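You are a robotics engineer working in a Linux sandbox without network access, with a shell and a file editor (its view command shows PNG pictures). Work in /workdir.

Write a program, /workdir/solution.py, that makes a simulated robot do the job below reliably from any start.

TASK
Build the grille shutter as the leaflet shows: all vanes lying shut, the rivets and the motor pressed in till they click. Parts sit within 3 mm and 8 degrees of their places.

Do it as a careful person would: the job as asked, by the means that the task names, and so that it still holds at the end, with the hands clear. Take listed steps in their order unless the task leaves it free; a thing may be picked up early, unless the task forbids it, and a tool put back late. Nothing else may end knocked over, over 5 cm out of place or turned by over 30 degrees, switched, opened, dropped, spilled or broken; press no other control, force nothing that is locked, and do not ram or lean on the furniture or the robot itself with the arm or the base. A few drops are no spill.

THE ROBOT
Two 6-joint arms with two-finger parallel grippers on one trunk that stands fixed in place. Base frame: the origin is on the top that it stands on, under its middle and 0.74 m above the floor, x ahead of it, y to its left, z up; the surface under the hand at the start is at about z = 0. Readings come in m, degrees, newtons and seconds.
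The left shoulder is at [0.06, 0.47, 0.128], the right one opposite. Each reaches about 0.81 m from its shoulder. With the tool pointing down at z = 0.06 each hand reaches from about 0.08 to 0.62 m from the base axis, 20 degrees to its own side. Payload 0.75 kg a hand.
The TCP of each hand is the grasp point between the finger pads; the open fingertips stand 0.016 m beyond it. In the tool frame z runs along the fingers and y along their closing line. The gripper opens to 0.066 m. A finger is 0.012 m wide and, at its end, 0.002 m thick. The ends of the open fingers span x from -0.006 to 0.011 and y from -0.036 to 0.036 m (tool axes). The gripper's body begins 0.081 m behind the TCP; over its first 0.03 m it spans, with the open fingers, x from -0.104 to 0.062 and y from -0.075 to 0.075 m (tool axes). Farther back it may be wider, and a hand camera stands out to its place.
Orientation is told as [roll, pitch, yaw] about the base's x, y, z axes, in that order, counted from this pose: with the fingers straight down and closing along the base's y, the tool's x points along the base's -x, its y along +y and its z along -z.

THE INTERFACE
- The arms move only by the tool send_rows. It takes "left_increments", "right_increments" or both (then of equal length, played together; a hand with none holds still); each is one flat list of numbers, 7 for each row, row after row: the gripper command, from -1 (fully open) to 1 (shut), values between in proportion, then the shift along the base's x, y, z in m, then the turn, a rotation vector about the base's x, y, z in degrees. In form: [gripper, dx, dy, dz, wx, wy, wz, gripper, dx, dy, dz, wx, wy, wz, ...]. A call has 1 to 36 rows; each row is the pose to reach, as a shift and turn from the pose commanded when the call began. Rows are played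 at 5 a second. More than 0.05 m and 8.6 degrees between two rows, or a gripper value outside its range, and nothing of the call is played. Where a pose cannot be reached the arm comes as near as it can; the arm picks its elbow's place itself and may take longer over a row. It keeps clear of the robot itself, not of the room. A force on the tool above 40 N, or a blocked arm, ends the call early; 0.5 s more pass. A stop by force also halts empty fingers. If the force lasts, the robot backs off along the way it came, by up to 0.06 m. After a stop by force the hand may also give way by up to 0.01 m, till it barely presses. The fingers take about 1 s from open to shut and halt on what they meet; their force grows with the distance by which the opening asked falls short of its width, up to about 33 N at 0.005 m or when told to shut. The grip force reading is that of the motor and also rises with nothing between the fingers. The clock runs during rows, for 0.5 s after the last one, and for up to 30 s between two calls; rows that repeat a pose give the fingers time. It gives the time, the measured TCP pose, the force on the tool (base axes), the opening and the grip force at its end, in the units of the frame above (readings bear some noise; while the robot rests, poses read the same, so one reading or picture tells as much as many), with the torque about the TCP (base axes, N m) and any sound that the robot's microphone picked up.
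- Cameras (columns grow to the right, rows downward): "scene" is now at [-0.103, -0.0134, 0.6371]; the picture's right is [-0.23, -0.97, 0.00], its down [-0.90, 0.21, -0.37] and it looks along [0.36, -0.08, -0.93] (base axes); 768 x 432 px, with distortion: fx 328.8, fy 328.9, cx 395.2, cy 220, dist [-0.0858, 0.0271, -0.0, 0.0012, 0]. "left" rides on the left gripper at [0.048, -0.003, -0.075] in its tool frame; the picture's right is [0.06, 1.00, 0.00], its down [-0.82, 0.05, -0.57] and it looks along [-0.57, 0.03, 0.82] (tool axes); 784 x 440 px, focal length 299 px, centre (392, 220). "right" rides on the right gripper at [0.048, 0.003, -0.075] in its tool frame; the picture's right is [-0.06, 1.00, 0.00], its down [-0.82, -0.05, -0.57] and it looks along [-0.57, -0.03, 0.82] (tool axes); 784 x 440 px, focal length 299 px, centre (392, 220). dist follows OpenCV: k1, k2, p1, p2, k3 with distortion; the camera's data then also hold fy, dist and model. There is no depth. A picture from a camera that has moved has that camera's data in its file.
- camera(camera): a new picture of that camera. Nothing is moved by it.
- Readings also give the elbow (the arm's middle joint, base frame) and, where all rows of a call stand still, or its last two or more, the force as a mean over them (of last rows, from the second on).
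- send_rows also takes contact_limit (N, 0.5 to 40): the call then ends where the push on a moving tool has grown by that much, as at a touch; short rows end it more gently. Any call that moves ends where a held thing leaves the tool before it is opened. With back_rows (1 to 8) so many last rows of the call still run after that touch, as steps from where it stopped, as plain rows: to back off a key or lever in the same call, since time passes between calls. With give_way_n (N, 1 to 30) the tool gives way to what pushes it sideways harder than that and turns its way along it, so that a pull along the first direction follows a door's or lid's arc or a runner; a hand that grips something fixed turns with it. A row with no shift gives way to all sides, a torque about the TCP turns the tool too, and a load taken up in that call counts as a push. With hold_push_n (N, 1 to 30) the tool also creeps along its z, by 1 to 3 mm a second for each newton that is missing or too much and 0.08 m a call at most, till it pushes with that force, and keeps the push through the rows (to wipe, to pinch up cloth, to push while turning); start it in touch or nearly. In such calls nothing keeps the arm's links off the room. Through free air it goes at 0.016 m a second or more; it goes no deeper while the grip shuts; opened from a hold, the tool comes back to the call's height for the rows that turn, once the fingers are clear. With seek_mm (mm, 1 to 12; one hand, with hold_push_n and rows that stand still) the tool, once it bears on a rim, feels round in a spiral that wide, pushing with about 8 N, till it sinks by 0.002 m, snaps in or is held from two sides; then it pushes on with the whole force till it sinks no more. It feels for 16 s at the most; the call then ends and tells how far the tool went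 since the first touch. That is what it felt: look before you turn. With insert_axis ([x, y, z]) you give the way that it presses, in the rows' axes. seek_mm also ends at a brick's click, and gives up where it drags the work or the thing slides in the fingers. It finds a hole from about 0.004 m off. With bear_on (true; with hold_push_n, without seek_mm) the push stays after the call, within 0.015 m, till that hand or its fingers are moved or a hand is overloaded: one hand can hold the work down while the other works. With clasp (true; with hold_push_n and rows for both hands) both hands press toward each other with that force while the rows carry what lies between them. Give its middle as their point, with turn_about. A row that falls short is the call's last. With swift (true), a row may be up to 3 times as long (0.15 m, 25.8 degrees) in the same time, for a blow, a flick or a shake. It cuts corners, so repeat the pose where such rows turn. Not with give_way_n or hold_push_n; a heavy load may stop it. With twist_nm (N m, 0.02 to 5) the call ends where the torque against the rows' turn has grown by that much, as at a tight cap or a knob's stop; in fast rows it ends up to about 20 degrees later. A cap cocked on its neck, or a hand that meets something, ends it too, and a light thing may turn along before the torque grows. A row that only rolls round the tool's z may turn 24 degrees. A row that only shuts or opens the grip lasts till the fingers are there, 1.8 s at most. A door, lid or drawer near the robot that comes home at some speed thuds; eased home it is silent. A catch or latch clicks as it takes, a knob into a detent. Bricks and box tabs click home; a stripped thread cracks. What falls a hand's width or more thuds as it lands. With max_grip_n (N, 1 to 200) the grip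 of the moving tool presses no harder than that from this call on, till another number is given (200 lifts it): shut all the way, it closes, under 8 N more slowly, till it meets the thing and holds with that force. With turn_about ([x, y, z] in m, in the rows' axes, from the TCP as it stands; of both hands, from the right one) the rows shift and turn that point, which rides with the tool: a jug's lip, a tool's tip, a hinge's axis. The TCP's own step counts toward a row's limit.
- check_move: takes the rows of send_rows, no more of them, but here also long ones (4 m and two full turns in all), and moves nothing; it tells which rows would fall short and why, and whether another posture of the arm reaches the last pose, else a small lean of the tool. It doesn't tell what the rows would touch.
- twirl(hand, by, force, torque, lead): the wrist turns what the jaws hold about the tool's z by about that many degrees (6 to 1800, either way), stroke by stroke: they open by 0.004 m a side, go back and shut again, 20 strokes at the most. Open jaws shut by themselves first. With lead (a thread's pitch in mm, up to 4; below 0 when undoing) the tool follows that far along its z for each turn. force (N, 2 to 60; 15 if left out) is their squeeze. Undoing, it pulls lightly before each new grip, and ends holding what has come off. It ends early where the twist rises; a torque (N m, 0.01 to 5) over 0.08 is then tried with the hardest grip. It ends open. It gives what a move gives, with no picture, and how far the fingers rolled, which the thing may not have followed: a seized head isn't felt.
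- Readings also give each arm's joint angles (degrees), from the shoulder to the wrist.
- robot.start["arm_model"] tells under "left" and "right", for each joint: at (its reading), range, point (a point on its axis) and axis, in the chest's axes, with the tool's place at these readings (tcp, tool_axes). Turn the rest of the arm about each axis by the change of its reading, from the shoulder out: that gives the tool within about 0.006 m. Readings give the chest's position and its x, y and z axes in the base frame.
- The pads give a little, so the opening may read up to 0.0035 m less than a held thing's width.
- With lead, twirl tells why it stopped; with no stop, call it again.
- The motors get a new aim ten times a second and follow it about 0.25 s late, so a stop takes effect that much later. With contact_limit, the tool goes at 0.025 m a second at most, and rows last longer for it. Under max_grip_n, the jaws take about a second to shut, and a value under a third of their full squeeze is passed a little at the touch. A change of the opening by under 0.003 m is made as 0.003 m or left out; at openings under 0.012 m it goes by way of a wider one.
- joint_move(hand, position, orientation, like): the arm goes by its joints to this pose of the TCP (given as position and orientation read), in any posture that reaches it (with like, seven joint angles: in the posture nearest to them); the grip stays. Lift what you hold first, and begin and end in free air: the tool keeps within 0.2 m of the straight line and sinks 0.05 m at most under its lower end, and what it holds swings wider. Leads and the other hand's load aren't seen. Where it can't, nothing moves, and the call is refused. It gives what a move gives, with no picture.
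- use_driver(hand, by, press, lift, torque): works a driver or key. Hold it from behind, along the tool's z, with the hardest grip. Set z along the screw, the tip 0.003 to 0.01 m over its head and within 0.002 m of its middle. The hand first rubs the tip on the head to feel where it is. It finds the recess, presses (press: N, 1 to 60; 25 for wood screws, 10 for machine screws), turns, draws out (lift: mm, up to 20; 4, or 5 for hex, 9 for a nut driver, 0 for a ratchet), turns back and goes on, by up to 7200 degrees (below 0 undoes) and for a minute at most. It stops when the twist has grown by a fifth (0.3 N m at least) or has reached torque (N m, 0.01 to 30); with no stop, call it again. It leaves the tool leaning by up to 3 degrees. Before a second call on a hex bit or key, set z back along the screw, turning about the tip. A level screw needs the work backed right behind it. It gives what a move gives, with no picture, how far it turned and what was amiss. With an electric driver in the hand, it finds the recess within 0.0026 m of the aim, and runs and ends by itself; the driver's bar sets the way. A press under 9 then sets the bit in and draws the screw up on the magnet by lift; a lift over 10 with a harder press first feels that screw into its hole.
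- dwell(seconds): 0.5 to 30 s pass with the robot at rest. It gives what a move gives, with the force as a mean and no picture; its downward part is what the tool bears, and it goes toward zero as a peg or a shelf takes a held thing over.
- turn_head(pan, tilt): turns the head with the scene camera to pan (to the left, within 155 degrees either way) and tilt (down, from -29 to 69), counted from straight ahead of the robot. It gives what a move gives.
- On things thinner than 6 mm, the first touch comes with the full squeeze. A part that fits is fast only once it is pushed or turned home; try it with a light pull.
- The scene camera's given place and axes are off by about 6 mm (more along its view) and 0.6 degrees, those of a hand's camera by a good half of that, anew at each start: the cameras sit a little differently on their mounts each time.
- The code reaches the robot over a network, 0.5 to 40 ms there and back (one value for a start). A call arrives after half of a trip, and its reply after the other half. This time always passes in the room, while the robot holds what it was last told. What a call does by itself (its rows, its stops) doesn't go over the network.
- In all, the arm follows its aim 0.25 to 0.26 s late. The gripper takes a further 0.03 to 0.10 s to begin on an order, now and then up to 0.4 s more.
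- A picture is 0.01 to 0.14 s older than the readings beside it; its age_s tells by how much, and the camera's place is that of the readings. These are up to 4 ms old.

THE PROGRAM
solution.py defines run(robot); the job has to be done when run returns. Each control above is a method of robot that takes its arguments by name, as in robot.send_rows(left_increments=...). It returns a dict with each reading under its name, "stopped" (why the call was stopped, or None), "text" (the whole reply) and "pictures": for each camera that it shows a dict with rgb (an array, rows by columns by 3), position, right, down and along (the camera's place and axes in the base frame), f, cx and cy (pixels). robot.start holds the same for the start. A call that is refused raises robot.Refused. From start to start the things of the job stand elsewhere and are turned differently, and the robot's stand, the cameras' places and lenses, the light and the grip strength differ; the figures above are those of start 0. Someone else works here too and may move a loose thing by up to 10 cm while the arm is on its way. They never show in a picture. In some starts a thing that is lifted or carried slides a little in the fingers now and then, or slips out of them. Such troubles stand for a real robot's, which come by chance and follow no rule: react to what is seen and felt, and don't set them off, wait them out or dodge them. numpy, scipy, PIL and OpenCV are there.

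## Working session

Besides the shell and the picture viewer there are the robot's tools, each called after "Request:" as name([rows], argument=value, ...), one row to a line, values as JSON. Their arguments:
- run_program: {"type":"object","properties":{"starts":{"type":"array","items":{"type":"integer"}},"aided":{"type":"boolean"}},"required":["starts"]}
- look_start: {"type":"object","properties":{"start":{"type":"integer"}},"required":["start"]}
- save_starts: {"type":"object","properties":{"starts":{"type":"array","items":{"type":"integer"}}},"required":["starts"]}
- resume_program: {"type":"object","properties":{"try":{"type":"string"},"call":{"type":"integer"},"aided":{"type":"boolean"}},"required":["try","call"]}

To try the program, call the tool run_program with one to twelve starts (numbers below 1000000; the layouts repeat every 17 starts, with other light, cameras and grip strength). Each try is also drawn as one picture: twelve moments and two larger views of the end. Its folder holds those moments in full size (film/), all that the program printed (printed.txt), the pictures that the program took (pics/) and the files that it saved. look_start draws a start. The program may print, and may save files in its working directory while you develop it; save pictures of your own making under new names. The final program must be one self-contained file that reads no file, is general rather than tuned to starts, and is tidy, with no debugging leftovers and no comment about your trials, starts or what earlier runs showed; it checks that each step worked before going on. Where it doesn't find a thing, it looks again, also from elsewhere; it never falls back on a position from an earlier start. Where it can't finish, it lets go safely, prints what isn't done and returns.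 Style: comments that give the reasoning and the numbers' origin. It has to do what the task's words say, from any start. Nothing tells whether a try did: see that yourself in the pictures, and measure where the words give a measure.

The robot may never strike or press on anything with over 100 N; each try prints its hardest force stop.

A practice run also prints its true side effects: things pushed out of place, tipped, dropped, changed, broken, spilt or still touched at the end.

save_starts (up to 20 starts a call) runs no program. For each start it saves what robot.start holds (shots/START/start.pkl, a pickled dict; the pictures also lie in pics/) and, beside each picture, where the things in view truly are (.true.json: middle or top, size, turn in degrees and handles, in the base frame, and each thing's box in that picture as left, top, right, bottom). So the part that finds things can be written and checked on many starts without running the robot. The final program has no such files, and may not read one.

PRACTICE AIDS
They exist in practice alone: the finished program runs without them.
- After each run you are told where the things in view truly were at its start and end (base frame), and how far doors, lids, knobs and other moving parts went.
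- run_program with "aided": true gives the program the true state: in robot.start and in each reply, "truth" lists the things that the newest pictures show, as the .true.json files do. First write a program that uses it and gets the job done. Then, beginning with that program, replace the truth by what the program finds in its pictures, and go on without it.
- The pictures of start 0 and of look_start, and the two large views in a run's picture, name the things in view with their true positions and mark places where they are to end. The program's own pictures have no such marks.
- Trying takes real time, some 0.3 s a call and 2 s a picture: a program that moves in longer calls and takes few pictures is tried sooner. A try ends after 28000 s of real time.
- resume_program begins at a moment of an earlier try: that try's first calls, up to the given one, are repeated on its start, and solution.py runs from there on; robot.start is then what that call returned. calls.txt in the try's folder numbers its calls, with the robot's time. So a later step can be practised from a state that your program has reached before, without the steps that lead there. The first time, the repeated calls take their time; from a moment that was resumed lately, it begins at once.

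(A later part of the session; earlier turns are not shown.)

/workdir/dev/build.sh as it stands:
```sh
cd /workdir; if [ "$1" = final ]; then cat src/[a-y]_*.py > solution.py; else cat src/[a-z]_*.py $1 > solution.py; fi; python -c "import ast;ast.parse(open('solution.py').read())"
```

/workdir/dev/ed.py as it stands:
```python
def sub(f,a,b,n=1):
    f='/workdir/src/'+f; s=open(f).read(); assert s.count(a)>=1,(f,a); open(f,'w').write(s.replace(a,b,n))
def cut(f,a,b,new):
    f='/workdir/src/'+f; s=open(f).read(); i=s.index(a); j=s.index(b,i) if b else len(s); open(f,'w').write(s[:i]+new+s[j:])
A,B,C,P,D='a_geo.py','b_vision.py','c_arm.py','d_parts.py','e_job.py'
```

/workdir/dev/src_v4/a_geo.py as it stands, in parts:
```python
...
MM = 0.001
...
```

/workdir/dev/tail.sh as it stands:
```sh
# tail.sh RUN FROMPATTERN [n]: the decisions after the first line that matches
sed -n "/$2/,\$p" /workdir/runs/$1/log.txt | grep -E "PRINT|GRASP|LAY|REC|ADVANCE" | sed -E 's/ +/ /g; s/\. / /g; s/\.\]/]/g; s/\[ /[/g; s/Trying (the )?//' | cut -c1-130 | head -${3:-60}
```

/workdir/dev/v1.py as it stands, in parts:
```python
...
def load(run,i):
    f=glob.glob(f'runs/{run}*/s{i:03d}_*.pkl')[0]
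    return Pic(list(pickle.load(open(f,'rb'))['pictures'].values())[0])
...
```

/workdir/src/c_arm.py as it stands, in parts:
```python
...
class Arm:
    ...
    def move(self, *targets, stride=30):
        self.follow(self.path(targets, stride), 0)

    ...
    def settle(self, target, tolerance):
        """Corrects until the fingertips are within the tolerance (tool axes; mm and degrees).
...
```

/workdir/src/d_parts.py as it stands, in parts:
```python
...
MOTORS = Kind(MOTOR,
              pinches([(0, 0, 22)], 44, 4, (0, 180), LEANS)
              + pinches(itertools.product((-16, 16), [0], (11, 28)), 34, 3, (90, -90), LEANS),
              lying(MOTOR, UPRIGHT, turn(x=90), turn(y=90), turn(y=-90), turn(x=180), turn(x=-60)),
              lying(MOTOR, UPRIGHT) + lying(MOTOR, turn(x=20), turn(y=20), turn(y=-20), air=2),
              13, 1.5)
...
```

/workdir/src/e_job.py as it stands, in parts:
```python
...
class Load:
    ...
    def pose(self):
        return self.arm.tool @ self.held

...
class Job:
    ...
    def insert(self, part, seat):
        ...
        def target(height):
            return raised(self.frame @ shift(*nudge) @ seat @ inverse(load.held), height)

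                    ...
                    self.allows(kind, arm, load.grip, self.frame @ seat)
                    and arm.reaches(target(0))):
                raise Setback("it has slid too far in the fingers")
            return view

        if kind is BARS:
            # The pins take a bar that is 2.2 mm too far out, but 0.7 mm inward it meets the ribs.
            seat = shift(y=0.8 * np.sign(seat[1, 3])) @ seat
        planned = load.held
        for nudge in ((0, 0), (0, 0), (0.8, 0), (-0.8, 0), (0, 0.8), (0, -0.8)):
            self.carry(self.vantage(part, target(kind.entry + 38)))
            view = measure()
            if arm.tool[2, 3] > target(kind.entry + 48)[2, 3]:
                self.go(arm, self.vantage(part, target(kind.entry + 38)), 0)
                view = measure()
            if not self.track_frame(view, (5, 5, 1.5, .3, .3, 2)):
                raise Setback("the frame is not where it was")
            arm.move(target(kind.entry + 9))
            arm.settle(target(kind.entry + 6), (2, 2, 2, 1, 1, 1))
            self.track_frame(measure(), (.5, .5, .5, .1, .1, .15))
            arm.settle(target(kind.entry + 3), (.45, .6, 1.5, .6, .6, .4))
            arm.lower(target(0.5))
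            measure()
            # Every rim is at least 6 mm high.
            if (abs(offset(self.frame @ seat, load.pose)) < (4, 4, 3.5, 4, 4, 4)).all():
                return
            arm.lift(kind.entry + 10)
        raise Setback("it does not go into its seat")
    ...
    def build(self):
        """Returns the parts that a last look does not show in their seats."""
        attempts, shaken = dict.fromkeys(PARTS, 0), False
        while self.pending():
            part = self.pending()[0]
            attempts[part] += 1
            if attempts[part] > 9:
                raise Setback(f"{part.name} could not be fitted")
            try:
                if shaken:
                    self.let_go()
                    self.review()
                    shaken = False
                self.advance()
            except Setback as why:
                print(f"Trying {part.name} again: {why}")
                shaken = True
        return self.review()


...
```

Request:
run_program(starts=[6,11,0,8,4,15])

```text
start 6: the program ran to its end; ended at 625 s after 498 calls; force stops 0; side effects: none; picture: runs/025_start6/film.png
truly, at the start (base frame, m): shutter frame middle [0.178, -0.076, 0.015], turned -101.0 degrees; drive vane middle [0.251, 0.13, 0.009], turned -90.0 degrees; shutter vane middle [0.229, 0.251, 0.009], turned -123.0 degrees; shutter vane middle [0.027, 0.129, 0.009], turned -108.0 degrees; shutter vane middle [0.048, 0.261, 0.009], turned -86.0 degrees; keeper bar middle [0.007, -0.298, 0.006], turned -65.0 degrees; keeper bar middle [0.102, -0.327, 0.006], turned -99.0 degrees; push rivet middle [0.223, -0.262, 0.022], turned -114.0 degrees; push rivet middle [0.206, -0.302, 0.022], turned -114.0 degrees; shutter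 motor middle [0.331, -0.212, 0.018], turned -78.0 degrees; leaflet middle [0.486, -0.071, 0.133], turned -86.0 degrees; rivet holder middle [0.214, -0.282, 0.013], turned -114.0 degrees; parts bin middle [0.49, -0.55, 0.063], turned -87.0 degrees
truly, at the end (base frame, m): shutter frame middle [0.188, -0.058, 0.015], turned -105.0 degrees; drive vane middle [0.193, 0.007, 0.02], turned -105.0 degrees; shutter vane middle [0.153, -0.118, 0.02], turned -105.0 degrees; shutter vane middle [0.174, -0.034, 0.02], turned -105.0 degrees; shutter vane middle [0.163, -0.076, 0.02], turned -105.0 degrees; keeper bar middle [0.113, -0.024, 0.026], turned -105.0 degrees; keeper bar middle [0.233, -0.057, 0.026], turned -105.0 degrees; push rivet middle [0.113, -0.024, 0.028], turned -77.0 degrees; push rivet middle [0.233, -0.057, 0.028], turned -126.0 degrees; shutter motor middle [0.281, -0.002, 0.022], turned -105.0 degrees; rivet holder middle [0.215, -0.281, 0.013], turned -114.0 degrees; parts bin middle [0.49, 0.45, 0.063], turned -93.0 degrees; parts bin middle [0.49, -0.55, 0.063], turned -87.0 degrees; leaflet middle [0.486, -0.071, 0.133], turned -86.0 degrees
The shutter is built.
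calls 498 cpu 117

start 11: the program ran to its end; ended at 664 s after 552 calls; force stops 0; side effects: none; picture: runs/025_start11/film.png
truly, at the start (base frame, m): shutter frame middle [0.189, -0.074, 0.015], turned -93.0 degrees; drive vane middle [0.239, 0.147, 0.009], turned -56.0 degrees; shutter vane middle [0.226, 0.285, 0.009], turned -109.0 degrees; shutter vane middle [0.03, 0.12, 0.009], turned -104.0 degrees; shutter vane middle [0.026, 0.233, 0.009], turned -109.0 degrees; keeper bar middle [0.042, -0.212, 0.006], turned -91.0 degrees; keeper bar middle [0.116, -0.323, 0.006], turned -95.0 degrees; push rivet middle [0.183, -0.267, 0.022], turned -84.0 degrees; push rivet middle [0.188, -0.311, 0.022], turned -84.0 degrees; shutter motor middle [0.28, -0.313, 0.018], turned -55.0 degrees; leaflet middle [0.486, -0.135, 0.133], turned -85.0 degrees; rivet holder middle [0.185, -0.289, 0.013], turned -84.0 degrees; parts bin middle [0.49, -0.55, 0.063], turned -87.0 degrees
truly, at the end (base frame, m): shutter frame middle [0.261, -0.036, 0.015], turned -101.0 degrees; drive vane middle [0.261, 0.029, 0.02], turned -101.0 degrees; shutter vane middle [0.229, -0.099, 0.02], turned -101.0 degrees; shutter vane middle [0.246, -0.012, 0.02], turned -101.0 degrees; shutter vane middle [0.237, -0.056, 0.02], turned -101.0 degrees; keeper bar middle [0.183, -0.008, 0.026], turned -101.0 degrees; keeper bar middle [0.305, -0.031, 0.026], turned -100.0 degrees; push rivet middle [0.184, -0.008, 0.028], turned -71.0 degrees; push rivet middle [0.305, -0.031, 0.028], turned -72.0 degrees; shutter motor middle [0.35, 0.028, 0.022], turned -102.0 degrees; rivet holder middle [0.185, -0.289, 0.013], turned -84.0 degrees; parts bin middle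 [0.49, 0.45, 0.063], turned -93.0 degrees; leaflet middle [0.487, -0.135, 0.133], turned -85.0 degrees; parts bin middle [0.49, -0.55, 0.063], turned -87.0 degrees
The shutter is built.
calls 552 cpu 106

start 0: the program ran to its end; ended at 1098 s after 833 calls; force stops 0; side effects: none; picture: runs/025_start0/film.png
truly, at the start (base frame, m): shutter frame middle [0.198, -0.048, 0.015], turned -98.0 degrees; drive vane middle [0.232, 0.151, 0.009], turned -62.0 degrees; shutter vane middle [0.253, 0.254, 0.009], turned -95.0 degrees; shutter vane middle [0.057, 0.142, 0.009], turned -77.0 degrees; shutter vane middle [0.06, 0.241, 0.009], turned -112.0 degrees; keeper bar middle [0.057, -0.314, 0.006], turned -84.0 degrees; keeper bar middle [-0.001, -0.259, 0.006], turned -102.0 degrees; push rivet middle [0.227, -0.286, 0.022], turned -112.0 degrees; push rivet middle [0.211, -0.327, 0.022], turned -112.0 degrees; shutter motor middle [0.32, -0.275, 0.018], turned -75.0 degrees; leaflet middle [0.472, 0.051, 0.133], turned -93.0 degrees; rivet holder middle [0.219, -0.306, 0.013], turned -112.0 degrees; parts bin middle [0.49, 0.45, 0.063], turned -93.0 degrees
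truly, at the end (base frame, m): shutter frame middle [0.184, -0.062, 0.015], turned -111.0 degrees; drive vane middle [0.195, 0.002, 0.02], turned -111.0 degrees; shutter vane middle [0.142, -0.119, 0.02], turned -111.0 degrees; shutter vane middle [0.173, -0.036, 0.02], turned -111.0 degrees; shutter vane middle [0.157, -0.077, 0.02], turned -111.0 degrees; keeper bar middle [0.229, -0.064, 0.026], turned -111.0 degrees; keeper bar middle [0.112, -0.021, 0.026], turned -111.0 degrees; push rivet middle [0.228, -0.065, 0.028], turned -67.0 degrees; push rivet middle [0.112, -0.021, 0.028], turned -111.0 degrees; shutter motor middle [0.294, -0.219, 0.018], turned -145.0 degrees; rivet holder middle [0.219, -0.307, 0.013], turned -111.0 degrees; parts bin middle [0.49, 0.45, 0.063], turned -93.0 degrees; parts bin middle [0.49, -0.55, 0.063], turned -87.0 degrees; leaflet middle [0.472, 0.051, 0.133], turned -93.0 degrees
Trying the motor again: the right hand does not get to its place
Trying the motor again: the right hand does not get to its place
Trying the motor again: stopped in row 6 (right hand): the held thing left the tool
Trying the motor again: the right hand does not get to its place
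Trying the motor again: the right hand does not get to its place
Trying the motor again: stopped in row 6 (right hand): the held thing left the tool
Trying the motor again: the right hand does not get to its place
Trying the motor again: the right hand does not get to its place
Trying the motor again: stopped in row 11 (right hand): the held thing left the tool
Giving up: the motor could not be fitted
Not done: the motor
calls 833 cpu 205

start 8: the program ran to its end; ended at 668 s after 564 calls; force stops 0; side effects: none; picture: runs/025_start8/film.png
truly, at the start (base frame, m): shutter frame middle [0.18, -0.068, 0.015], turned -84.0 degrees; drive vane middle [0.179, 0.144, 0.009], turned -90.0 degrees; shutter vane middle [0.278, 0.271, 0.009], turned -85.0 degrees; shutter vane middle [0.016, 0.151, 0.009], turned -88.0 degrees; shutter vane middle [0.064, 0.283, 0.009], turned -74.0 degrees; keeper bar middle [-0.002, -0.286, 0.006], turned -102.0 degrees; keeper bar middle [0.115, -0.322, 0.006], turned -79.0 degrees; push rivet middle [0.213, -0.277, 0.022], turned -116.0 degrees; push rivet middle [0.194, -0.316, 0.022], turned -116.0 degrees; shutter motor middle [0.308, -0.272, 0.018], turned -115.0 degrees; leaflet middle [0.469, 0.037, 0.133], turned -91.0 degrees; rivet holder middle [0.204, -0.296, 0.013], turned -116.0 degrees; parts bin middle [0.49, 0.45, 0.063], turned -93.0 degrees
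truly, at the end (base frame, m): shutter frame middle [0.189, -0.041, 0.015], turned -87.0 degrees; drive vane middle [0.174, 0.022, 0.02], turned -88.0 degrees; shutter vane middle [0.172, -0.11, 0.02], turned -87.0 degrees; shutter vane middle [0.168, -0.022, 0.02], turned -87.0 degrees; shutter vane middle [0.171, -0.066, 0.02], turned -87.0 degrees; keeper bar middle [0.106, -0.031, 0.026], turned -88.0 degrees; keeper bar middle [0.23, -0.025, 0.026], turned -87.0 degrees; push rivet middle [0.231, -0.026, 0.028], turned -115.0 degrees; push rivet middle [0.107, -0.031, 0.028], turned -91.0 degrees; shutter motor middle [0.26, 0.042, 0.022], turned -87.0 degrees; rivet holder middle [0.204, -0.296, 0.013], turned -116.0 degrees; parts bin middle [0.49, 0.45, 0.063], turned -93.0 degrees; parts bin middle [0.49, -0.55, 0.063], turned -87.0 degrees; leaflet middle [0.469, 0.037, 0.133], turned -91.0 degrees
Trying the near keeper bar again: the keeper bar is no longer where it lay
The shutter is built.
calls 564 cpu 111

start 4: the program ran to its end; ended at 670 s after 530 calls; force stops 0; side effects: none; picture: runs/025_start4/film.png
truly, at the start (base frame, m): shutter frame middle [0.218, 0.041, 0.015], turned -75.0 degrees; drive vane middle [0.326, 0.259, 0.009], turned -84.0 degrees; shutter vane middle [0.342, 0.348, 0.009], turned -72.0 degrees; shutter vane middle [0.011, 0.126, 0.009], turned -89.0 degrees; shutter vane middle [0.048, 0.242, 0.009], turned -115.0 degrees; keeper bar middle [-0.005, -0.183, 0.006], turned -114.0 degrees; keeper bar middle [0.136, -0.19, 0.006], turned -117.0 degrees; push rivet middle [0.231, -0.152, 0.022], turned -76.0 degrees; push rivet middle [0.242, -0.194, 0.022], turned -76.0 degrees; shutter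 motor middle [0.311, -0.194, 0.018], turned -97.0 degrees; leaflet middle [0.478, -0.051, 0.133], turned -95.0 degrees; rivet holder middle [0.237, -0.173, 0.013], turned -76.0 degrees; parts bin middle [0.49, -0.45, 0.063], turned -87.0 degrees
truly, at the end (base frame, m): shutter frame middle [0.196, -0.012, 0.015], turned -87.0 degrees; drive vane middle [0.179, 0.051, 0.02], turned -87.0 degrees; shutter vane middle [0.18, -0.081, 0.02], turned -87.0 degrees; shutter vane middle [0.174, 0.007, 0.02], turned -87.0 degrees; shutter vane middle [0.178, -0.037, 0.02], turned -88.0 degrees; keeper bar middle [0.113, -0.003, 0.026], turned -87.0 degrees; keeper bar middle [0.237, 0.003, 0.026], turned -87.0 degrees; push rivet middle [0.113, -0.003, 0.028], turned -81.0 degrees; push rivet middle [0.237, 0.003, 0.028], turned -67.0 degrees; shutter motor middle [0.267, 0.07, 0.022], turned -87.0 degrees; rivet holder middle [0.236, -0.174, 0.013], turned -75.0 degrees; parts bin middle [0.49, -0.45, 0.063], turned -87.0 degrees; parts bin middle [0.49, 0.55, 0.063], turned -93.0 degrees; leaflet middle [0.478, -0.051, 0.133], turned -95.0 degrees
Trying the far keeper bar again: stopped in row 6 (right hand): the held thing left the tool
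The shutter is built.
calls 530 cpu 119

start 15: the program ran to its end; ended at 695 s after 574 calls; force stops 0; side effects: none; picture: runs/025_start15/film.png
truly, at the start (base frame, m): shutter frame middle [0.193, -0.017, 0.015], turned -79.0 degrees; drive vane middle [0.239, 0.167, 0.009], turned -89.0 degrees; shutter vane middle [0.234, 0.251, 0.009], turned -83.0 degrees; shutter vane middle [0.01, 0.17, 0.009], turned -86.0 degrees; shutter vane middle [0.029, 0.27, 0.009], turned -72.0 degrees; keeper bar middle [-0.033, -0.167, 0.006], turned -93.0 degrees; keeper bar middle [0.049, -0.308, 0.006], turned -82.0 degrees; push rivet middle [0.188, -0.273, 0.022], turned -100.0 degrees; push rivet middle [0.181, -0.316, 0.022], turned -100.0 degrees; shutter motor middle [0.286, -0.221, 0.018], turned -81.0 degrees; leaflet middle [0.494, 0.054, 0.133], turned -94.0 degrees; rivet holder middle [0.185, -0.294, 0.013], turned -100.0 degrees; parts bin middle [0.49, 0.45, 0.063], turned -93.0 degrees
truly, at the end (base frame, m): shutter frame middle [0.195, -0.051, 0.015], turned -100.0 degrees; drive vane middle [0.194, 0.014, 0.02], turned -100.0 degrees; shutter vane middle [0.18, -0.028, 0.02], turned -100.0 degrees; shutter vane middle [0.171, -0.07, 0.02], turned -100.0 degrees; shutter vane middle [0.164, -0.114, 0.02], turned -100.0 degrees; keeper bar middle [0.117, -0.023, 0.026], turned -100.0 degrees; keeper bar middle [0.239, -0.046, 0.026], turned -100.0 degrees; push rivet middle [0.117, -0.024, 0.028], turned -102.0 degrees; push rivet middle [0.239, -0.045, 0.028], turned -87.0 degrees; shutter motor middle [0.282, 0.014, 0.022], turned -101.0 degrees; rivet holder middle [0.185, -0.293, 0.013], turned -99.0 degrees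; parts bin middle [0.49, 0.45, 0.063], turned -93.0 degrees; parts bin middle [0.49, -0.55, 0.063], turned -87.0 degrees; leaflet middle [0.494, 0.054, 0.133], turned -94.0 degrees
The shutter is built.
calls 574 cpu 165
```

```bash
cd /workdir; sh dev/tail.sh 025_start0 "ADVANCE.*motor" 14; n=$(grep -n "GRASP motor" runs/025_start0/log.txt | head -1| cut -d: -f1); sed -n "$((n)),$((n+42))p" runs/025_start0/log.txt | sed -E 's/ +/ /g' | cut -c1-130; echo; grep -E "sight_frame<views|GRASP frame" runs/025_start11/log.txt | sed -E 's/ +/ /g'; grep track_frame runs/025_start11/log.txt | tail -2
```

```text
ADVANCE 495 the motor
 REC F126 pic502 motor 8 fits [310 -290 17] q0.96 like 0.89 [310.7 -272.6 0.9] -75 up [-0 0.01 1 ]
 GRASP motor right 0 [311 -273 1] -75 up [-0 0 1] lean 1
PRINT motor again: the right hand does not get to its place
 LAY [40 -260 -2] -110 up [0 0 1]
ADVANCE 541 the motor
 REC F132 pic545 motor 8 fits [45 -262 17] q0.97 like 0.95 [39.7 -260 -0.9] -111 up [-0.01 0.01 1 ]
 GRASP motor right 0 [40 -260 -1] -111 up [-0 0 1] lean 1
PRINT motor again: the right hand does not get to its place
 LAY [360 -360 -2] -111 up [0 0 1]
ADVANCE 587 the motor
 REC F138 pic591 motor 8 fits [365 -362 17] q0.98 like 0.90 [365.4 -358.1 0.9] -111 up [-0.01 0.01 1 ]
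 GRASP motor right 0 [365 -358 1] -111 up [-0 0 1] lean 1
PRINT motor again: stopped in row 6 (right hand): the held thing left the tool; the commanded pose is now the measured one
 GRASP motor right 0 [ 311. -273. 1.] -75 up [-0. 0. 1.] lean 1
c505 t635 r follow<move<travel 5 [ 313.7 -271.4 99.6] [-0.1 -0.4 14.2] F [-3.1, -2.3, 0.1] w66.0 0.2 
c506 t636 r rest<travel<go 1 [ 314.3 -272. 99.8] [-0.2 -0.5 14.4] F [-4.5, -3.1, -0.2] w66.0 0.1 
c507 t637 r rest<travel<go 1 [ 314.4 -271.9 99.9] [-0.2 -0.6 14.4] F [-2.7, -1.7, -0.9] w66.0 0.0 
c508 t638 r follow<move<grasp 2 [ 313.2 -272.7 64.8] [-0.3 -0.4 14.4] F [0.3, 0.7, 2.2] w66.0 0.0 
c509 t638 r follow<settle<grasp 1 [ 312.9 -273.2 62.1] [-0.2 -0.6 14.7] F [0.0, 0.8, 2.3] w66.0 0.0 
 F127 pic510 grasp<set_in<fetch motor q0.90 d [ 0.25 -0.04 0.69 -0.04 -0.03 -0.01] at [ 310.69 -272.88 1.56] -75.3
c511 t640 r follow<move<grasp 4 [ 313.3 -272.9 35.2] [-0.1 -0.4 14.8] F [0.2, 2.0, 2.2] w57.9 0.1 
c512 t641 r fingers<grasp<set_in 3 [ 313.2 -273. 34.3] [-0.1 -0.5 14.5] F [-0.5, 1.4, 5.1] w42.9 33.0 
c513 t643 r follow<move<lift 7 [ 314.4 -272.6 83.3] [-0.2 -0.5 14.7] F [-0.7, 1.4, -3.5] w42.9 32.4 
c514 t647 r follow<move<travel 16 [236.6 -0.9 89.4] [ -0.1 0.4 -20.4] F [-2.5, -7.2, -2.0] w42.9 32.8 
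c515 t648 r rest<travel<go 1 [236.5 -0.8 89.4] [ -0.1 0.4 -20.4] F [-3.0, -7.9, -1.1] w42.9 32.2 
 F128 pic516 measure_load<measure<insert motor q0.84 d [-0.11 -1.27 -6.08 -2.9 0.28 -0.17] at [232.62 0.87 50.59] -110.4
 F129 pic516 track_frame<insert<set_in shutter q0.83 d [-0.06 -0.52 0. -0.03 -0.14 -0.12] at [156.05 -55.45 0.04] -110.5
c517 t650 r follow<move<insert 2 [266.1 -10.4 71.2] [ 0.3 -2.3 -20.7] F [-1.0, 1.3, 8.8] w42.9 32.8 
c518 t650 r follow<settle<insert 1 [266.6 -10. 71.2] [ 0.3 -2.5 -20.5] F [-5.7, -6.7, 9.1] w42.9 33.5 
c519 t651 r follow<settle<insert 1 [267.3 -9.7 70.9] [ 0.3 -2.9 -20.3] F [-4.6, -5.0, 14.5] w42.9 32.8 
PRINT Trying the motor again: the right hand does not get to its place
c520 t652 r follow<move<lift 2 [266.9 -9.7 82.8] [ -0. -2.9 -20.3] F [0.0, 0.4, -4.8] w42.9 32.8 
 LAY [ 40. -260. -2.] -110 up [0. 0. 1.]
c522 t659 r follow<move<travel 16 [ 41.3 -261. 84.5] [ -0.2 -2.4 -20.5] F [0.8, 2.9, -0.4] w42.9 32.9 
c523 t659 r rest<travel<go 1 [ 41.3 -261. 84.5] [ -0.2 -2.4 -20.5] F [0.6, 3.4, 0.3] w42.9 32.9 
 F130 pic524 measure_load<lay_down<let_go motor q0.86 d [ 0.21 -0.75 -0.06 -1.55 -0.4 -0.05] at [ 38.29 -260.01 45.45] -110.5
c525 t660 r follow<move<lay_down 1 [ 40.5 -260. 82.1] [ -0.2 -4.1 -20.6] F [1.2, -3.8, -2.0] w42.9 33.0 
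c526 t662 r follow<lower<lay_down 4 [ 42.4 -261. 69.7] [ -0.1 -4.6 -20.5] F [0.9, 0.4, 1.7] w42.9 32.3 
c527 t663 r follow<lower<lay_down 4 [ 41.4 -260.5 57. ] [ -0.1 -4.6 -20.6] F [1.5, 0.5, 2.2] w42.9 32.4 
c528 t664 r follow<lower<lay_down 3 [ 42. -260.6 45.7] [ -0.2 -4.1 -20.5] F [-1.9, 0.4, 1.7] w42.9 32.9 
c529 t665 r follow<settle<lay_down 1 [ 41.8 -261.4 43.6] [ -0.1 -4.1 -20.4] F [0.2, 0.4, 2.5] w42.9 32.7 
c530 t666 r follow<lower<lay_down 2 [ 41.4 -260.6 38.5] [ 0.2 -4. -20.6] F [1.1, -0.9, 7.1] w42.9 32.7 
c531 t668 r fingers<release<lay_down 3 [ 41.9 -261.3 38.7] [ 0. -4.1 -20.6] F [1.3, -0.7, 0.5] w51.9 0.0 
c532 t669 r follow<move<release 4 [ 40.1 -259.2 64.3] [ 0.3 -3.6 -20.7] F [0.5, -0.5, -3.8] w51.9 0.2 
c533 t670 r follow<move<lift 3 [ 39.1 -257.6 85.5] [ 0.8 -3.2 -20.4] F [-0.6, 0.4, -3.5] w66.0 0.1 
c534 t672 r follow<move<lift 6 [ 37.8 -255.7 128. ] [ 1.2 -2.8 -20.3] F [-0.1, 0.8, -2.9] w66.0 0.1 
c535 t676 r follow<move<travel 16 [ 259.4 -359.6 198.2] [-0.3 -0.4 -0.1] F [-3.9, -0.3, -2.9] w66.0 0.0 
c536 t676 r rest<travel<park 1 [ 259.5 -359.6 198.3] [-0.3 -0.5 -0.1] F [-3.0, -1.5, -2.7] w66.0 0.0 
 SURVEY 537 shutter [('0.78', 155.0, -62.0, -112)]
c539 t685 r follow<move<travel 20 [ 157.1 -129.7 188.5] [ -0.4 -10. 89.9] F [-1.9, -5.0, -2.4] w66.0 0.1 
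c540 t685 r rest<travel<go 1 [ 157. -129.6 188.6] [ -0.4 -10.1 89.9] F [-1.3, -4.4, -1.4] w66.0 0.1 
 F131 pic541 sight_frame<views_of_frame<review shutter q0.94 d [-6.18 -0.57 0.08 0.03 0.01 2.14] at [156.97 -56.42 0.08] -110.4
ADVANCE 541 the motor
c543 t691 r follow<move<travel 20 [ 25.7 -261.2 118.3] [0.7 0.3 0.1] F [0.9, 3.9, 1.8] w66.0 0.0 
c544 t692 r rest<travel<go 1 [ 25.7 -261.3 118.3] [0.7 0.3 0.1] F [-0.1, 3.0, 1.1] w66.0 0.0 
 SURVEY 545 motor [('0.79', 42.0, -260.0, -112)]

 F46 pic118 sight_frame<views_of_frame<arrange shutter q1.00 d [-0.73 2.86 -0.27 -0. -0.05 -2.85] at [241.26 -35.27 -0.27] -92.8
 GRASP frame right 0 [241. -35. -0.] -93 up [0. 0. 1.] lean 0
 F48 pic140 sight_frame<views_of_frame<review shutter q0.99 d [ 0.23 2.82 -0.38 0. -0.04 -3.23] at [241.07 -32.02 -0.38] -100.7
 F149 pic550 sight_frame<views_of_frame<review shutter q0.93 d [ 3.17 0.45 0.32 -0.01 0.01 4.86] at [240.5 -31.05 0.32] -100.1
   F145 pic512 track_frame<insert<set_in shutter q0.83 d [-0.12  0.16  0.12 -0.02 -0.03 -0.06] at [240.98 -31.     0.3 ] -100.3
   F147 pic529 track_frame<set_in<fetch shutter q0.67 d [ 0.33 -0.87 -0.21 -0.02 -0.08  0.33] at [240.07 -31.17   0.1 ] -100.0
```

View /workdir/runs/025_start0/film.png

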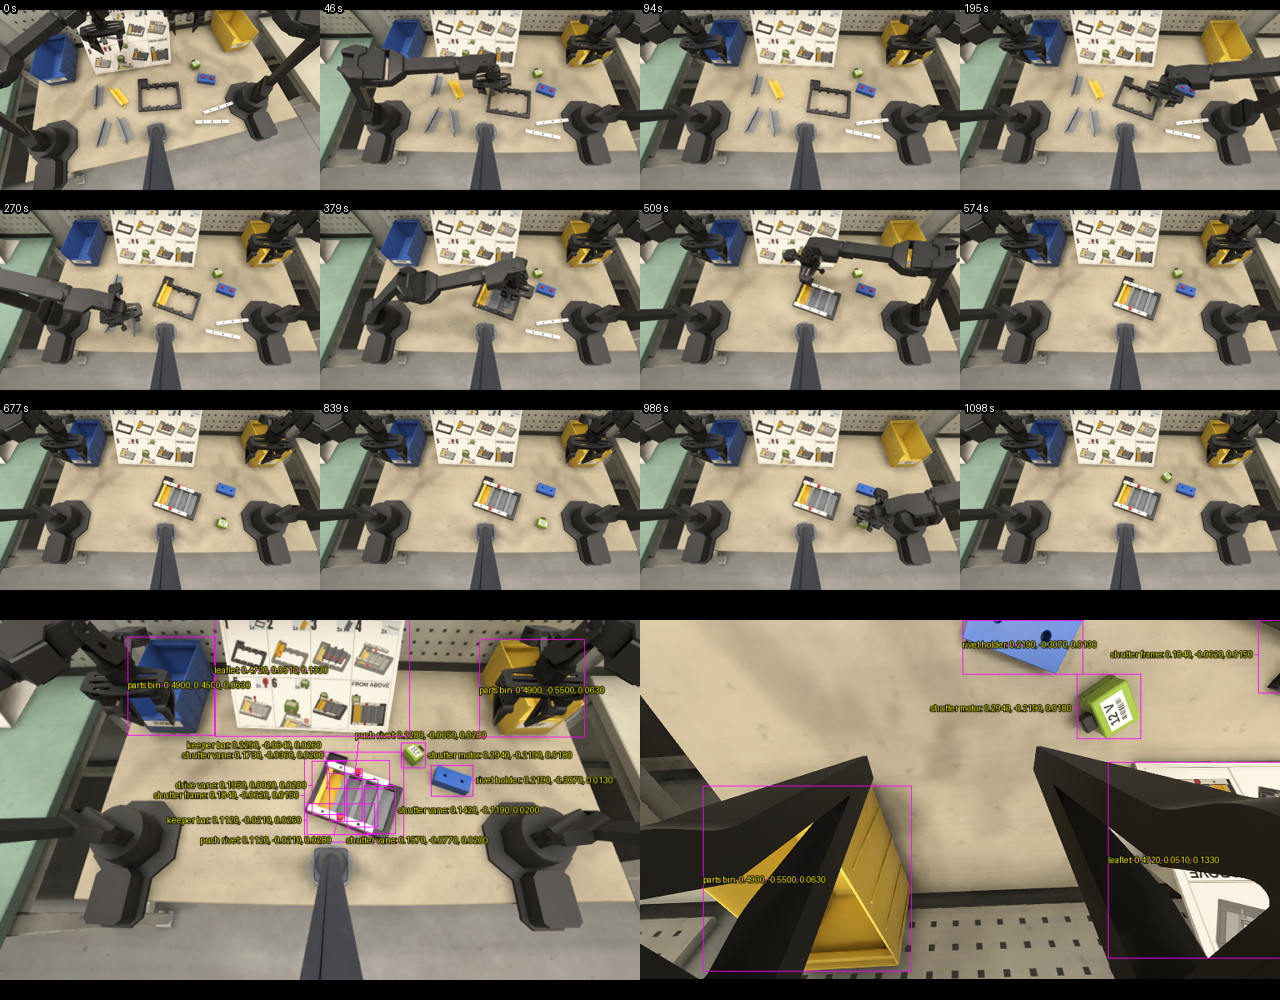

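```bash
cd /workdir; for d in runs/02[1345]_start*; do sed -n '/GRASP motor/,$p' $d/log.txt | grep -E "GRASP|measure_load|fingers<grasp|left the tool'|follow<move<insert|lift" | awk -v d=$(basename $d) '/GRASP/{printf "\n%s g%s",d,$4; n=0;m=0;l=0} /fingers<grasp/{printf " %s %s",$(NF-1),$NF} /measure_load/{if(!n++){s=$0; sub(/.* q/,"q",s); sub(/ at .*/,"",s); printf " %s",s}} /move<insert/{if(!m++){s=$0; sub(/.* F /,"F",s); sub(/ w.*/,"",s); printf " %s",s}} /left the tool/{printf " LEFT %s",$4}' | sed -E 's/ +/ /g'; done
```

```text
021_start1 g0 w43.0 32.9 q0.82 d [ 0.08 -0.33 -0.35 0.11 -0.06 -0.05] F[-4.4, -9.3, -0.9]
021_start13 g0 w43.1 32.9 q0.80 d [ 0.1 0.16 -0.3 -0.08 -0.16 0.07] F[1.0, 1.3, 1.1]
021_start5 g0 w43.1 25.5 q0.78 d [ 0.04 0.15 -0.02 -0.22 -0. -0.39] F[-4.4, -10.0, -1.6]
023_start0 g0 w42.9 32.9 q0.80 d [ 0.09 0.36 0.04 0.03 0.03 -0.19] F[-4.8, -9.4, -1.9]
023_start16 g0 w42.8 31.1 q0.79 d [ 0.13 -0.03 -0.06 -0.12 -0. 0.04] F[-4.9, -9.5, -1.6]
023_start2 g0 w42.9 29.6
023_start2 g0 w42.9 29.8 q0.79 d [ 0.03 0.03 0.15 -0.07 0.09 -0. ] F[-3.8, -7.9, -0.7]
024_start11 g0 w43.0 33.1 q0.80 d [ 0.03 -0.02 0.11 -0.1 0.12 0.04] F[0.1, -0.3, 0.8]
024_start14 g0 w43.0 32.8
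024_start14 g0 w43.0 32.6 q0.82 d [-0.11 -0.13 -0.23 -0.08 0.14 -0.3 ] F[1.9, 9.5, 11.0]
024_start14 g0 w43.0 32.7 q0.83 d [ 0.17 0.17 -0. 0.02 -0.29 0.15] F[1.0, 2.0, 1.4]
025_start0 g0 w42.9 33.0 q0.84 d [-0.11 -1.27 -6.08 -2.9 0.28 -0.17] F[-1.0, 1.3, 8.8]
025_start0 g0 w42.9 33.1 q0.81 d [ 0.01 0.7 0.35 0.12 0.06 -0.22] F[0.0, -0.2, 6.7]
025_start0 g0 w42.9 33.4 LEFT follow<move<lift
025_start0 g0 w42.9 32.8 q0.82 d [-0.12 -0.81 0.21 0.01 0.15 -0.17] F[-1.0, 1.7, 8.2]
025_start0 g0 w42.9 33.0 q0.80 d [ 0.04 0.36 -0.09 0.07 0.13 0.02] F[0.7, 4.6, 10.2]
025_start0 g0 w42.9 32.5 LEFT follow<move<lift
025_start0 g0 w42.9 32.5 q0.80 d [-0.06 -0.87 0.26 -0.04 0.02 -0.06] F[-0.4, 1.7, 10.6]
025_start0 g0 w42.9 32.7 q0.82 d [ 0.05 -0.95 -4.13 -2.46 0.08 -0.06] F[-2.5, -1.8, 5.4]
025_start0 g0 w42.9 32.6
025_start11 g0 w43.0 33.0 q0.80 d [ 0.04 0.37 -0.09 0.01 0.05 -0.23] F[-5.7, -10.2, 0.4]
025_start15 g0 w42.9 30.6 q0.77 d [-0.04 0. 0.28 0.14 0.08 -0.1 ] F[-3.9, -9.4, -0.9]
025_start4 g0 w42.9 33.4 q0.72 d [ 0.2 -0.36 -0.1 -0.49 -0.25 -0.08] F[-4.8, -12.2, -1.4]
025_start6 g0 w43.0 29.3 q0.74 d [-0. -0.79 -4.85 -2.87 0.06 -0.09] F[-1.6, -0.7, 7.1]
025_start8 g0 w43.0 28.8 q0.79 d [ 0.11 0.09 -0.21 -0.07 -0.03 -0.25] F[-4.0, -10.5, -0.9]
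```

```bash
cd /workdir; python - <<'E'
exec(open('dev/ed.py').read())
sub(D,"""            arm.move(target(kind.entry + 9))
            arm.settle(target(kind.entry + 6), (2, 2, 2, 1, 1, 1))
""","""            arm.move(wide @ target(kind.entry + 22), wide @ target(kind.entry + 9))
            arm.settle(wide @ target(kind.entry + 6), (2, 2, 2, 1, 1, 1))
""")
sub(D,"""        planned = load.held
        for nudge""","""        # The motor comes down wide of the far bar, which leaves it only a millimetre.
        wide = pose(4 * MM * (kind is MOTORS) * self.frame[:3, 1])
        planned = load.held
        for nudge""")
sub(D,"attempts[part] > 9","attempts[part] > 12")
E
sh dev/build.sh
```

```text
(no output)
```

Request:
run_program(starts=[0,2,3,7,9,10,12,14])

```text
start 0: the program ran to its end; ended at 592 s after 481 calls; force stops 0; side effects: none; picture: runs/026_start0/film.png
truly, at the start (base frame, m): shutter frame middle [0.198, -0.048, 0.015], turned -98.0 degrees; drive vane middle [0.232, 0.151, 0.009], turned -62.0 degrees; shutter vane middle [0.253, 0.254, 0.009], turned -95.0 degrees; shutter vane middle [0.057, 0.142, 0.009], turned -77.0 degrees; shutter vane middle [0.06, 0.241, 0.009], turned -112.0 degrees; keeper bar middle [0.057, -0.314, 0.006], turned -84.0 degrees; keeper bar middle [-0.001, -0.259, 0.006], turned -102.0 degrees; push rivet middle [0.227, -0.286, 0.022], turned -112.0 degrees; push rivet middle [0.211, -0.327, 0.022], turned -112.0 degrees; shutter motor middle [0.32, -0.275, 0.018], turned -75.0 degrees; leaflet middle [0.472, 0.051, 0.133], turned -93.0 degrees; rivet holder middle [0.219, -0.306, 0.013], turned -112.0 degrees; parts bin middle [0.49, 0.45, 0.063], turned -93.0 degrees
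truly, at the end (base frame, m): shutter frame middle [0.199, -0.047, 0.015], turned -98.0 degrees; drive vane middle [0.194, 0.018, 0.02], turned -98.0 degrees; shutter vane middle [0.17, -0.112, 0.02], turned -98.0 degrees; shutter vane middle [0.182, -0.024, 0.02], turned -98.0 degrees; shutter vane middle [0.176, -0.068, 0.02], turned -98.0 degrees; keeper bar middle [0.243, -0.04, 0.026], turned -98.0 degrees; keeper bar middle [0.119, -0.023, 0.026], turned -98.0 degrees; push rivet middle [0.242, -0.04, 0.028], turned -98.0 degrees; push rivet middle [0.119, -0.023, 0.028], turned -83.0 degrees; shutter motor middle [0.283, 0.021, 0.022], turned -98.0 degrees; rivet holder middle [0.219, -0.306, 0.013], turned -112.0 degrees; parts bin middle [0.49, 0.45, 0.063], turned -93.0 degrees; parts bin middle [0.49, -0.55, 0.063], turned -87.0 degrees; leaflet middle [0.472, 0.051, 0.133], turned -93.0 degrees
The shutter is built.
calls 481 cpu 100

start 2: the program ran to its end; ended at 620 s after 514 calls; force stops 0; side effects: none; picture: runs/026_start2/film.png
truly, at the start (base frame, m): shutter frame middle [0.207, -0.071, 0.015], turned -93.0 degrees; drive vane middle [0.287, 0.12, 0.009], turned -115.0 degrees; shutter vane middle [0.294, 0.248, 0.009], turned -102.0 degrees; shutter vane middle [0.015, 0.156, 0.009], turned -80.0 degrees; shutter vane middle [0.027, 0.248, 0.009], turned -77.0 degrees; keeper bar middle [0.004, -0.309, 0.006], turned -56.0 degrees; keeper bar middle [0.136, -0.283, 0.006], turned -79.0 degrees; push rivet middle [0.209, -0.23, 0.022], turned -81.0 degrees; push rivet middle [0.216, -0.273, 0.022], turned -81.0 degrees; shutter motor middle [0.338, -0.273, 0.018], turned -76.0 degrees; leaflet middle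 [0.495, -0.14, 0.133], turned -89.0 degrees; rivet holder middle [0.213, -0.251, 0.013], turned -81.0 degrees; parts bin middle [0.49, 0.45, 0.063], turned -93.0 degrees
truly, at the end (base frame, m): shutter frame middle [0.207, -0.054, 0.015], turned -101.0 degrees; drive vane middle [0.207, 0.012, 0.02], turned -101.0 degrees; shutter vane middle [0.173, -0.116, 0.02], turned -101.0 degrees; shutter vane middle [0.183, -0.074, 0.02], turned -101.0 degrees; shutter vane middle [0.192, -0.03, 0.02], turned -101.0 degrees; keeper bar middle [0.251, -0.049, 0.026], turned -101.0 degrees; keeper bar middle [0.129, -0.025, 0.026], turned -101.0 degrees; push rivet middle [0.129, -0.025, 0.028], turned -70.0 degrees; push rivet middle [0.251, -0.049, 0.028], turned -67.0 degrees; shutter motor middle [0.295, 0.009, 0.022], turned -101.0 degrees; rivet holder middle [0.212, -0.252, 0.013], turned -80.0 degrees; parts bin middle [0.49, 0.45, 0.063], turned -93.0 degrees; leaflet middle [0.495, -0.14, 0.133], turned -89.0 degrees; parts bin middle [0.49, -0.55, 0.063], turned -87.0 degrees
The shutter is built.
calls 514 cpu 96

start 3: the program ran to its end; ended at 630 s after 525 calls; force stops 0; side effects: none; picture: runs/026_start3/film.png
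truly, at the start (base frame, m): shutter frame middle [0.222, -0.038, 0.015], turned -112.0 degrees; drive vane middle [0.234, 0.138, 0.009], turned -96.0 degrees; shutter vane middle [0.303, 0.228, 0.009], turned -84.0 degrees; shutter vane middle [0.023, 0.153, 0.009], turned -87.0 degrees; shutter vane middle [0.124, 0.274, 0.009], turned -123.0 degrees; keeper bar middle [0.013, -0.241, 0.006], turned -116.0 degrees; keeper bar middle [0.138, -0.28, 0.006], turned -83.0 degrees; push rivet middle [0.207, -0.277, 0.022], turned -74.0 degrees; push rivet middle [0.218, -0.32, 0.022], turned -74.0 degrees; shutter motor middle [0.286, -0.239, 0.018], turned -92.0 degrees; leaflet middle [0.47, -0.078, 0.133], turned -93.0 degrees; rivet holder middle [0.213, -0.298, 0.013], turned -74.0 degrees; parts bin middle [0.49, 0.45, 0.063], turned -93.0 degrees
truly, at the end (base frame, m): shutter frame middle [0.181, -0.062, 0.015], turned -112.0 degrees; drive vane middle [0.194, 0.002, 0.02], turned -112.0 degrees; shutter vane middle [0.171, -0.036, 0.02], turned -112.0 degrees; shutter vane middle [0.153, -0.077, 0.02], turned -112.0 degrees; shutter vane middle [0.138, -0.118, 0.02], turned -112.0 degrees; keeper bar middle [0.225, -0.066, 0.026], turned -112.0 degrees; keeper bar middle [0.111, -0.019, 0.026], turned -112.0 degrees; push rivet middle [0.11, -0.019, 0.028], turned -44.0 degrees; push rivet middle [0.225, -0.066, 0.028], turned -57.0 degrees; shutter motor middle [0.28, -0.018, 0.022], turned -112.0 degrees; rivet holder middle [0.214, -0.299, 0.013], turned -74.0 degrees; parts bin middle [0.49, 0.45, 0.063], turned -93.0 degrees; parts bin middle [0.49, -0.55, 0.063], turned -87.0 degrees; leaflet middle [0.47, -0.078, 0.133], turned -93.0 degrees
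The shutter is built.
calls 525 cpu 102

start 7: the program ran to its end; ended at 570 s after 495 calls; force stops 0; side effects: none; picture: runs/026_start7/film.png
truly, at the start (base frame, m): shutter frame middle [0.198, -0.036, 0.015], turned -113.0 degrees; drive vane middle [0.269, 0.165, 0.009], turned -107.0 degrees; shutter vane middle [0.245, 0.28, 0.009], turned -69.0 degrees; shutter vane middle [0.09, 0.151, 0.009], turned -80.0 degrees; shutter vane middle [0.025, 0.24, 0.009], turned -80.0 degrees; keeper bar middle [0.032, -0.272, 0.006], turned -98.0 degrees; keeper bar middle [0.092, -0.277, 0.006], turned -100.0 degrees; push rivet middle [0.187, -0.29, 0.022], turned -63.0 degrees; push rivet middle [0.207, -0.329, 0.022], turned -63.0 degrees; shutter motor middle [0.293, -0.295, 0.018], turned -73.0 degrees; leaflet middle [0.471, 0.005, 0.133], turned -90.0 degrees; rivet holder middle [0.197, -0.31, 0.013], turned -63.0 degrees; parts bin middle [0.49, 0.45, 0.063], turned -93.0 degrees
truly, at the end (base frame, m): shutter frame middle [0.197, -0.037, 0.015], turned -113.0 degrees; drive vane middle [0.211, 0.027, 0.02], turned -113.0 degrees; shutter vane middle [0.186, -0.01, 0.02], turned -113.0 degrees; shutter vane middle [0.17, -0.051, 0.02], turned -113.0 degrees; shutter vane middle [0.153, -0.092, 0.02], turned -113.0 degrees; keeper bar middle [0.127, 0.007, 0.026], turned -113.0 degrees; keeper bar middle [0.241, -0.042, 0.026], turned -113.0 degrees; push rivet middle [0.127, 0.007, 0.028], turned -48.0 degrees; push rivet middle [0.241, -0.041, 0.028], turned -48.0 degrees; shutter motor middle [0.297, 0.007, 0.022], turned -113.0 degrees; rivet holder middle [0.198, -0.309, 0.013], turned -63.0 degrees; parts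 bin middle [0.49, 0.45, 0.063], turned -93.0 degrees; parts bin middle [0.49, -0.55, 0.063], turned -87.0 degrees; leaflet middle [0.471, 0.005, 0.133], turned -90.0 degrees
The shutter is built.
calls 495 cpu 90

start 9: the program ran to its end; ended at 630 s after 500 calls; force stops 0; side effects: none; picture: runs/026_start9/film.png
truly, at the start (base frame, m): shutter frame middle [0.171, -0.016, 0.015], turned -91.0 degrees; drive vane middle [0.26, 0.15, 0.009], turned -78.0 degrees; shutter vane middle [0.226, 0.279, 0.009], turned -104.0 degrees; shutter vane middle [0.039, 0.156, 0.009], turned -87.0 degrees; shutter vane middle [0.063, 0.266, 0.009], turned -116.0 degrees; keeper bar middle [0.01, -0.284, 0.006], turned -69.0 degrees; keeper bar middle [0.104, -0.244, 0.006], turned -103.0 degrees; push rivet middle [0.185, -0.249, 0.022], turned -89.0 degrees; push rivet middle [0.185, -0.293, 0.022], turned -89.0 degrees; shutter motor middle [0.333, -0.297, 0.018], turned -74.0 degrees; leaflet middle [0.468, 0.028, 0.133], turned -89.0 degrees; rivet holder middle [0.185, -0.271, 0.013], turned -89.0 degrees; parts bin middle [0.49, 0.45, 0.063], turned -93.0 degrees; parts bin middle [0.49, -0.55, 0.063], turned -87.0 degrees
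truly, at the end (base frame, m): shutter frame middle [0.198, -0.015, 0.015], turned -91.0 degrees; drive vane middle [0.186, 0.05, 0.02], turned -91.0 degrees; shutter vane middle [0.178, -0.083, 0.02], turned -91.0 degrees; shutter vane middle [0.179, 0.006, 0.02], turned -91.0 degrees; shutter vane middle [0.178, -0.039, 0.02], turned -91.0 degrees; keeper bar middle [0.24, -0.002, 0.026], turned -90.0 degrees; keeper bar middle [0.116, -0.001, 0.026], turned -91.0 degrees; push rivet middle [0.116, -0.001, 0.028], turned -97.0 degrees; push rivet middle [0.24, -0.002, 0.028], turned -103.0 degrees; shutter motor middle [0.273, 0.063, 0.022], turned -91.0 degrees; rivet holder middle [0.186, -0.272, 0.013], turned -90.0 degrees; parts bin middle [0.49, 0.45, 0.063], turned -93.0 degrees; parts bin middle [0.49, -0.55, 0.063], turned -87.0 degrees; leaflet middle [0.468, 0.028, 0.133], turned -89.0 degrees
The shutter is built.
calls 500 cpu 126

start 10: the program ran to its end; ended at 753 s after 581 calls; force stops 0; side effects: none; picture: runs/026_start10/film.png
truly, at the start (base frame, m): shutter frame middle [0.21, -0.015, 0.015], turned -84.0 degrees; drive vane middle [0.312, 0.178, 0.009], turned -94.0 degrees; shutter vane middle [0.295, 0.254, 0.009], turned -79.0 degrees; shutter vane middle [0.051, 0.167, 0.009], turned -97.0 degrees; shutter vane middle [0.034, 0.268, 0.009], turned -77.0 degrees; keeper bar middle [-0.039, -0.175, 0.006], turned -98.0 degrees; keeper bar middle [0.1, -0.23, 0.006], turned -114.0 degrees; push rivet middle [0.199, -0.223, 0.022], turned -74.0 degrees; push rivet middle [0.211, -0.265, 0.022], turned -74.0 degrees; shutter motor middle [0.304, -0.297, 0.018], turned -81.0 degrees; leaflet middle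 [0.472, -0.123, 0.133], turned -97.0 degrees; rivet holder middle [0.205, -0.244, 0.013], turned -74.0 degrees; parts bin middle [0.49, 0.45, 0.063], turned -93.0 degrees; parts bin middle [0.49, -0.55, 0.063], turned -87.0 degrees
truly, at the end (base frame, m): shutter frame middle [0.21, -0.023, 0.015], turned -84.0 degrees; drive vane middle [0.191, 0.039, 0.02], turned -83.0 degrees; shutter vane middle [0.194, -0.048, 0.02], turned -84.0 degrees; shutter vane middle [0.187, -0.005, 0.02], turned -83.0 degrees; shutter vane middle [0.198, -0.092, 0.02], turned -84.0 degrees; keeper bar middle [0.251, -0.005, 0.026], turned -84.0 degrees; keeper bar middle [0.127, -0.019, 0.026], turned -83.0 degrees; push rivet middle [0.127, -0.019, 0.028], turned -72.0 degrees; push rivet middle [0.25, -0.005, 0.028], turned -62.0 degrees; shutter motor middle [0.275, 0.064, 0.022], turned -84.0 degrees; rivet holder middle [0.206, -0.245, 0.013], turned -75.0 degrees; parts bin middle [0.49, 0.45, 0.063], turned -93.0 degrees; leaflet middle [0.472, -0.123, 0.133], turned -97.0 degrees; parts bin middle [0.49, -0.55, 0.063], turned -87.0 degrees
Trying the motor again: the right hand does not get to its place
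Trying the motor again: the motor is no longer where it lay
The shutter is built.
calls 581 cpu 155

start 12: the program ran to its end; ended at 603 s after 508 calls; force stops 0; side effects: none; picture: runs/026_start12/film.png
truly, at the start (base frame, m): shutter frame middle [0.189, -0.02, 0.015], turned -92.0 degrees; drive vane middle [0.229, 0.153, 0.009], turned -88.0 degrees; shutter vane middle [0.267, 0.27, 0.009], turned -109.0 degrees; shutter vane middle [0.024, 0.137, 0.009], turned -94.0 degrees; shutter vane middle [0.085, 0.255, 0.009], turned -62.0 degrees; keeper bar middle [0.043, -0.224, 0.006], turned -103.0 degrees; keeper bar middle [0.127, -0.227, 0.006], turned -93.0 degrees; push rivet middle [0.227, -0.231, 0.022], turned -105.0 degrees; push rivet middle [0.216, -0.273, 0.022], turned -105.0 degrees; shutter motor middle [0.303, -0.286, 0.018], turned -69.0 degrees; leaflet middle [0.475, -0.1, 0.133], turned -97.0 degrees; rivet holder middle [0.221, -0.252, 0.013], turned -105.0 degrees; parts bin middle [0.49, 0.45, 0.063], turned -93.0 degrees
truly, at the end (base frame, m): shutter frame middle [0.187, -0.023, 0.015], turned -91.0 degrees; drive vane middle [0.177, 0.041, 0.02], turned -91.0 degrees; shutter vane middle [0.166, -0.09, 0.02], turned -91.0 degrees; shutter vane middle [0.167, -0.047, 0.02], turned -91.0 degrees; shutter vane middle [0.168, -0.003, 0.02], turned -91.0 degrees; keeper bar middle [0.106, -0.008, 0.026], turned -91.0 degrees; keeper bar middle [0.229, -0.011, 0.026], turned -92.0 degrees; push rivet middle [0.106, -0.008, 0.028], turned -98.0 degrees; push rivet middle [0.23, -0.011, 0.028], turned -98.0 degrees; shutter motor middle [0.264, 0.054, 0.022], turned -91.0 degrees; rivet holder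 middle [0.221, -0.253, 0.013], turned -105.0 degrees; parts bin middle [0.49, 0.45, 0.063], turned -93.0 degrees; parts bin middle [0.49, -0.55, 0.063], turned -87.0 degrees; leaflet middle [0.475, -0.1, 0.133], turned -97.0 degrees
The shutter is built.
calls 508 cpu 106

start 14: the program ran to its end; ended at 640 s after 504 calls; force stops 0; side effects: none; picture: runs/026_start14/film.png
truly, at the start (base frame, m): shutter frame middle [0.156, 0.002, 0.015], turned -92.0 degrees; drive vane middle [0.257, 0.197, 0.009], turned -98.0 degrees; shutter vane middle [0.232, 0.281, 0.009], turned -87.0 degrees; shutter vane middle [0.082, 0.167, 0.009], turned -96.0 degrees; shutter vane middle [0.058, 0.282, 0.009], turned -101.0 degrees; keeper bar middle [0.005, -0.21, 0.006], turned -94.0 degrees; keeper bar middle [0.069, -0.312, 0.006], turned -71.0 degrees; push rivet middle [0.199, -0.292, 0.022], turned -72.0 degrees; push rivet middle [0.213, -0.334, 0.022], turned -72.0 degrees; shutter motor middle [0.289, -0.233, 0.018], turned -96.0 degrees; leaflet middle [0.487, -0.112, 0.133], turned -95.0 degrees; rivet holder middle [0.206, -0.313, 0.013], turned -72.0 degrees; parts bin middle [0.49, 0.45, 0.063], turned -93.0 degrees
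truly, at the end (base frame, m): shutter frame middle [0.193, -0.019, 0.015], turned -92.0 degrees; drive vane middle [0.182, 0.045, 0.02], turned -92.0 degrees; shutter vane middle [0.173, -0.043, 0.02], turned -92.0 degrees; shutter vane middle [0.174, 0.002, 0.02], turned -92.0 degrees; shutter vane middle [0.17, -0.086, 0.02], turned -92.0 degrees; keeper bar middle [0.112, -0.004, 0.026], turned -92.0 degrees; keeper bar middle [0.236, -0.008, 0.026], turned -92.0 degrees; push rivet middle [0.236, -0.008, 0.028], turned -67.0 degrees; push rivet middle [0.112, -0.004, 0.028], turned -63.0 degrees; shutter motor middle [0.27, 0.057, 0.022], turned -92.0 degrees; rivet holder middle [0.205, -0.315, 0.013], turned -72.0 degrees; parts bin middle [0.49, 0.45, 0.063], turned -93.0 degrees; parts bin middle [0.49, -0.55, 0.063], turned -87.0 degrees; leaflet middle [0.487, -0.112, 0.133], turned -95.0 degrees
The shutter is built.
calls 504 cpu 148
```

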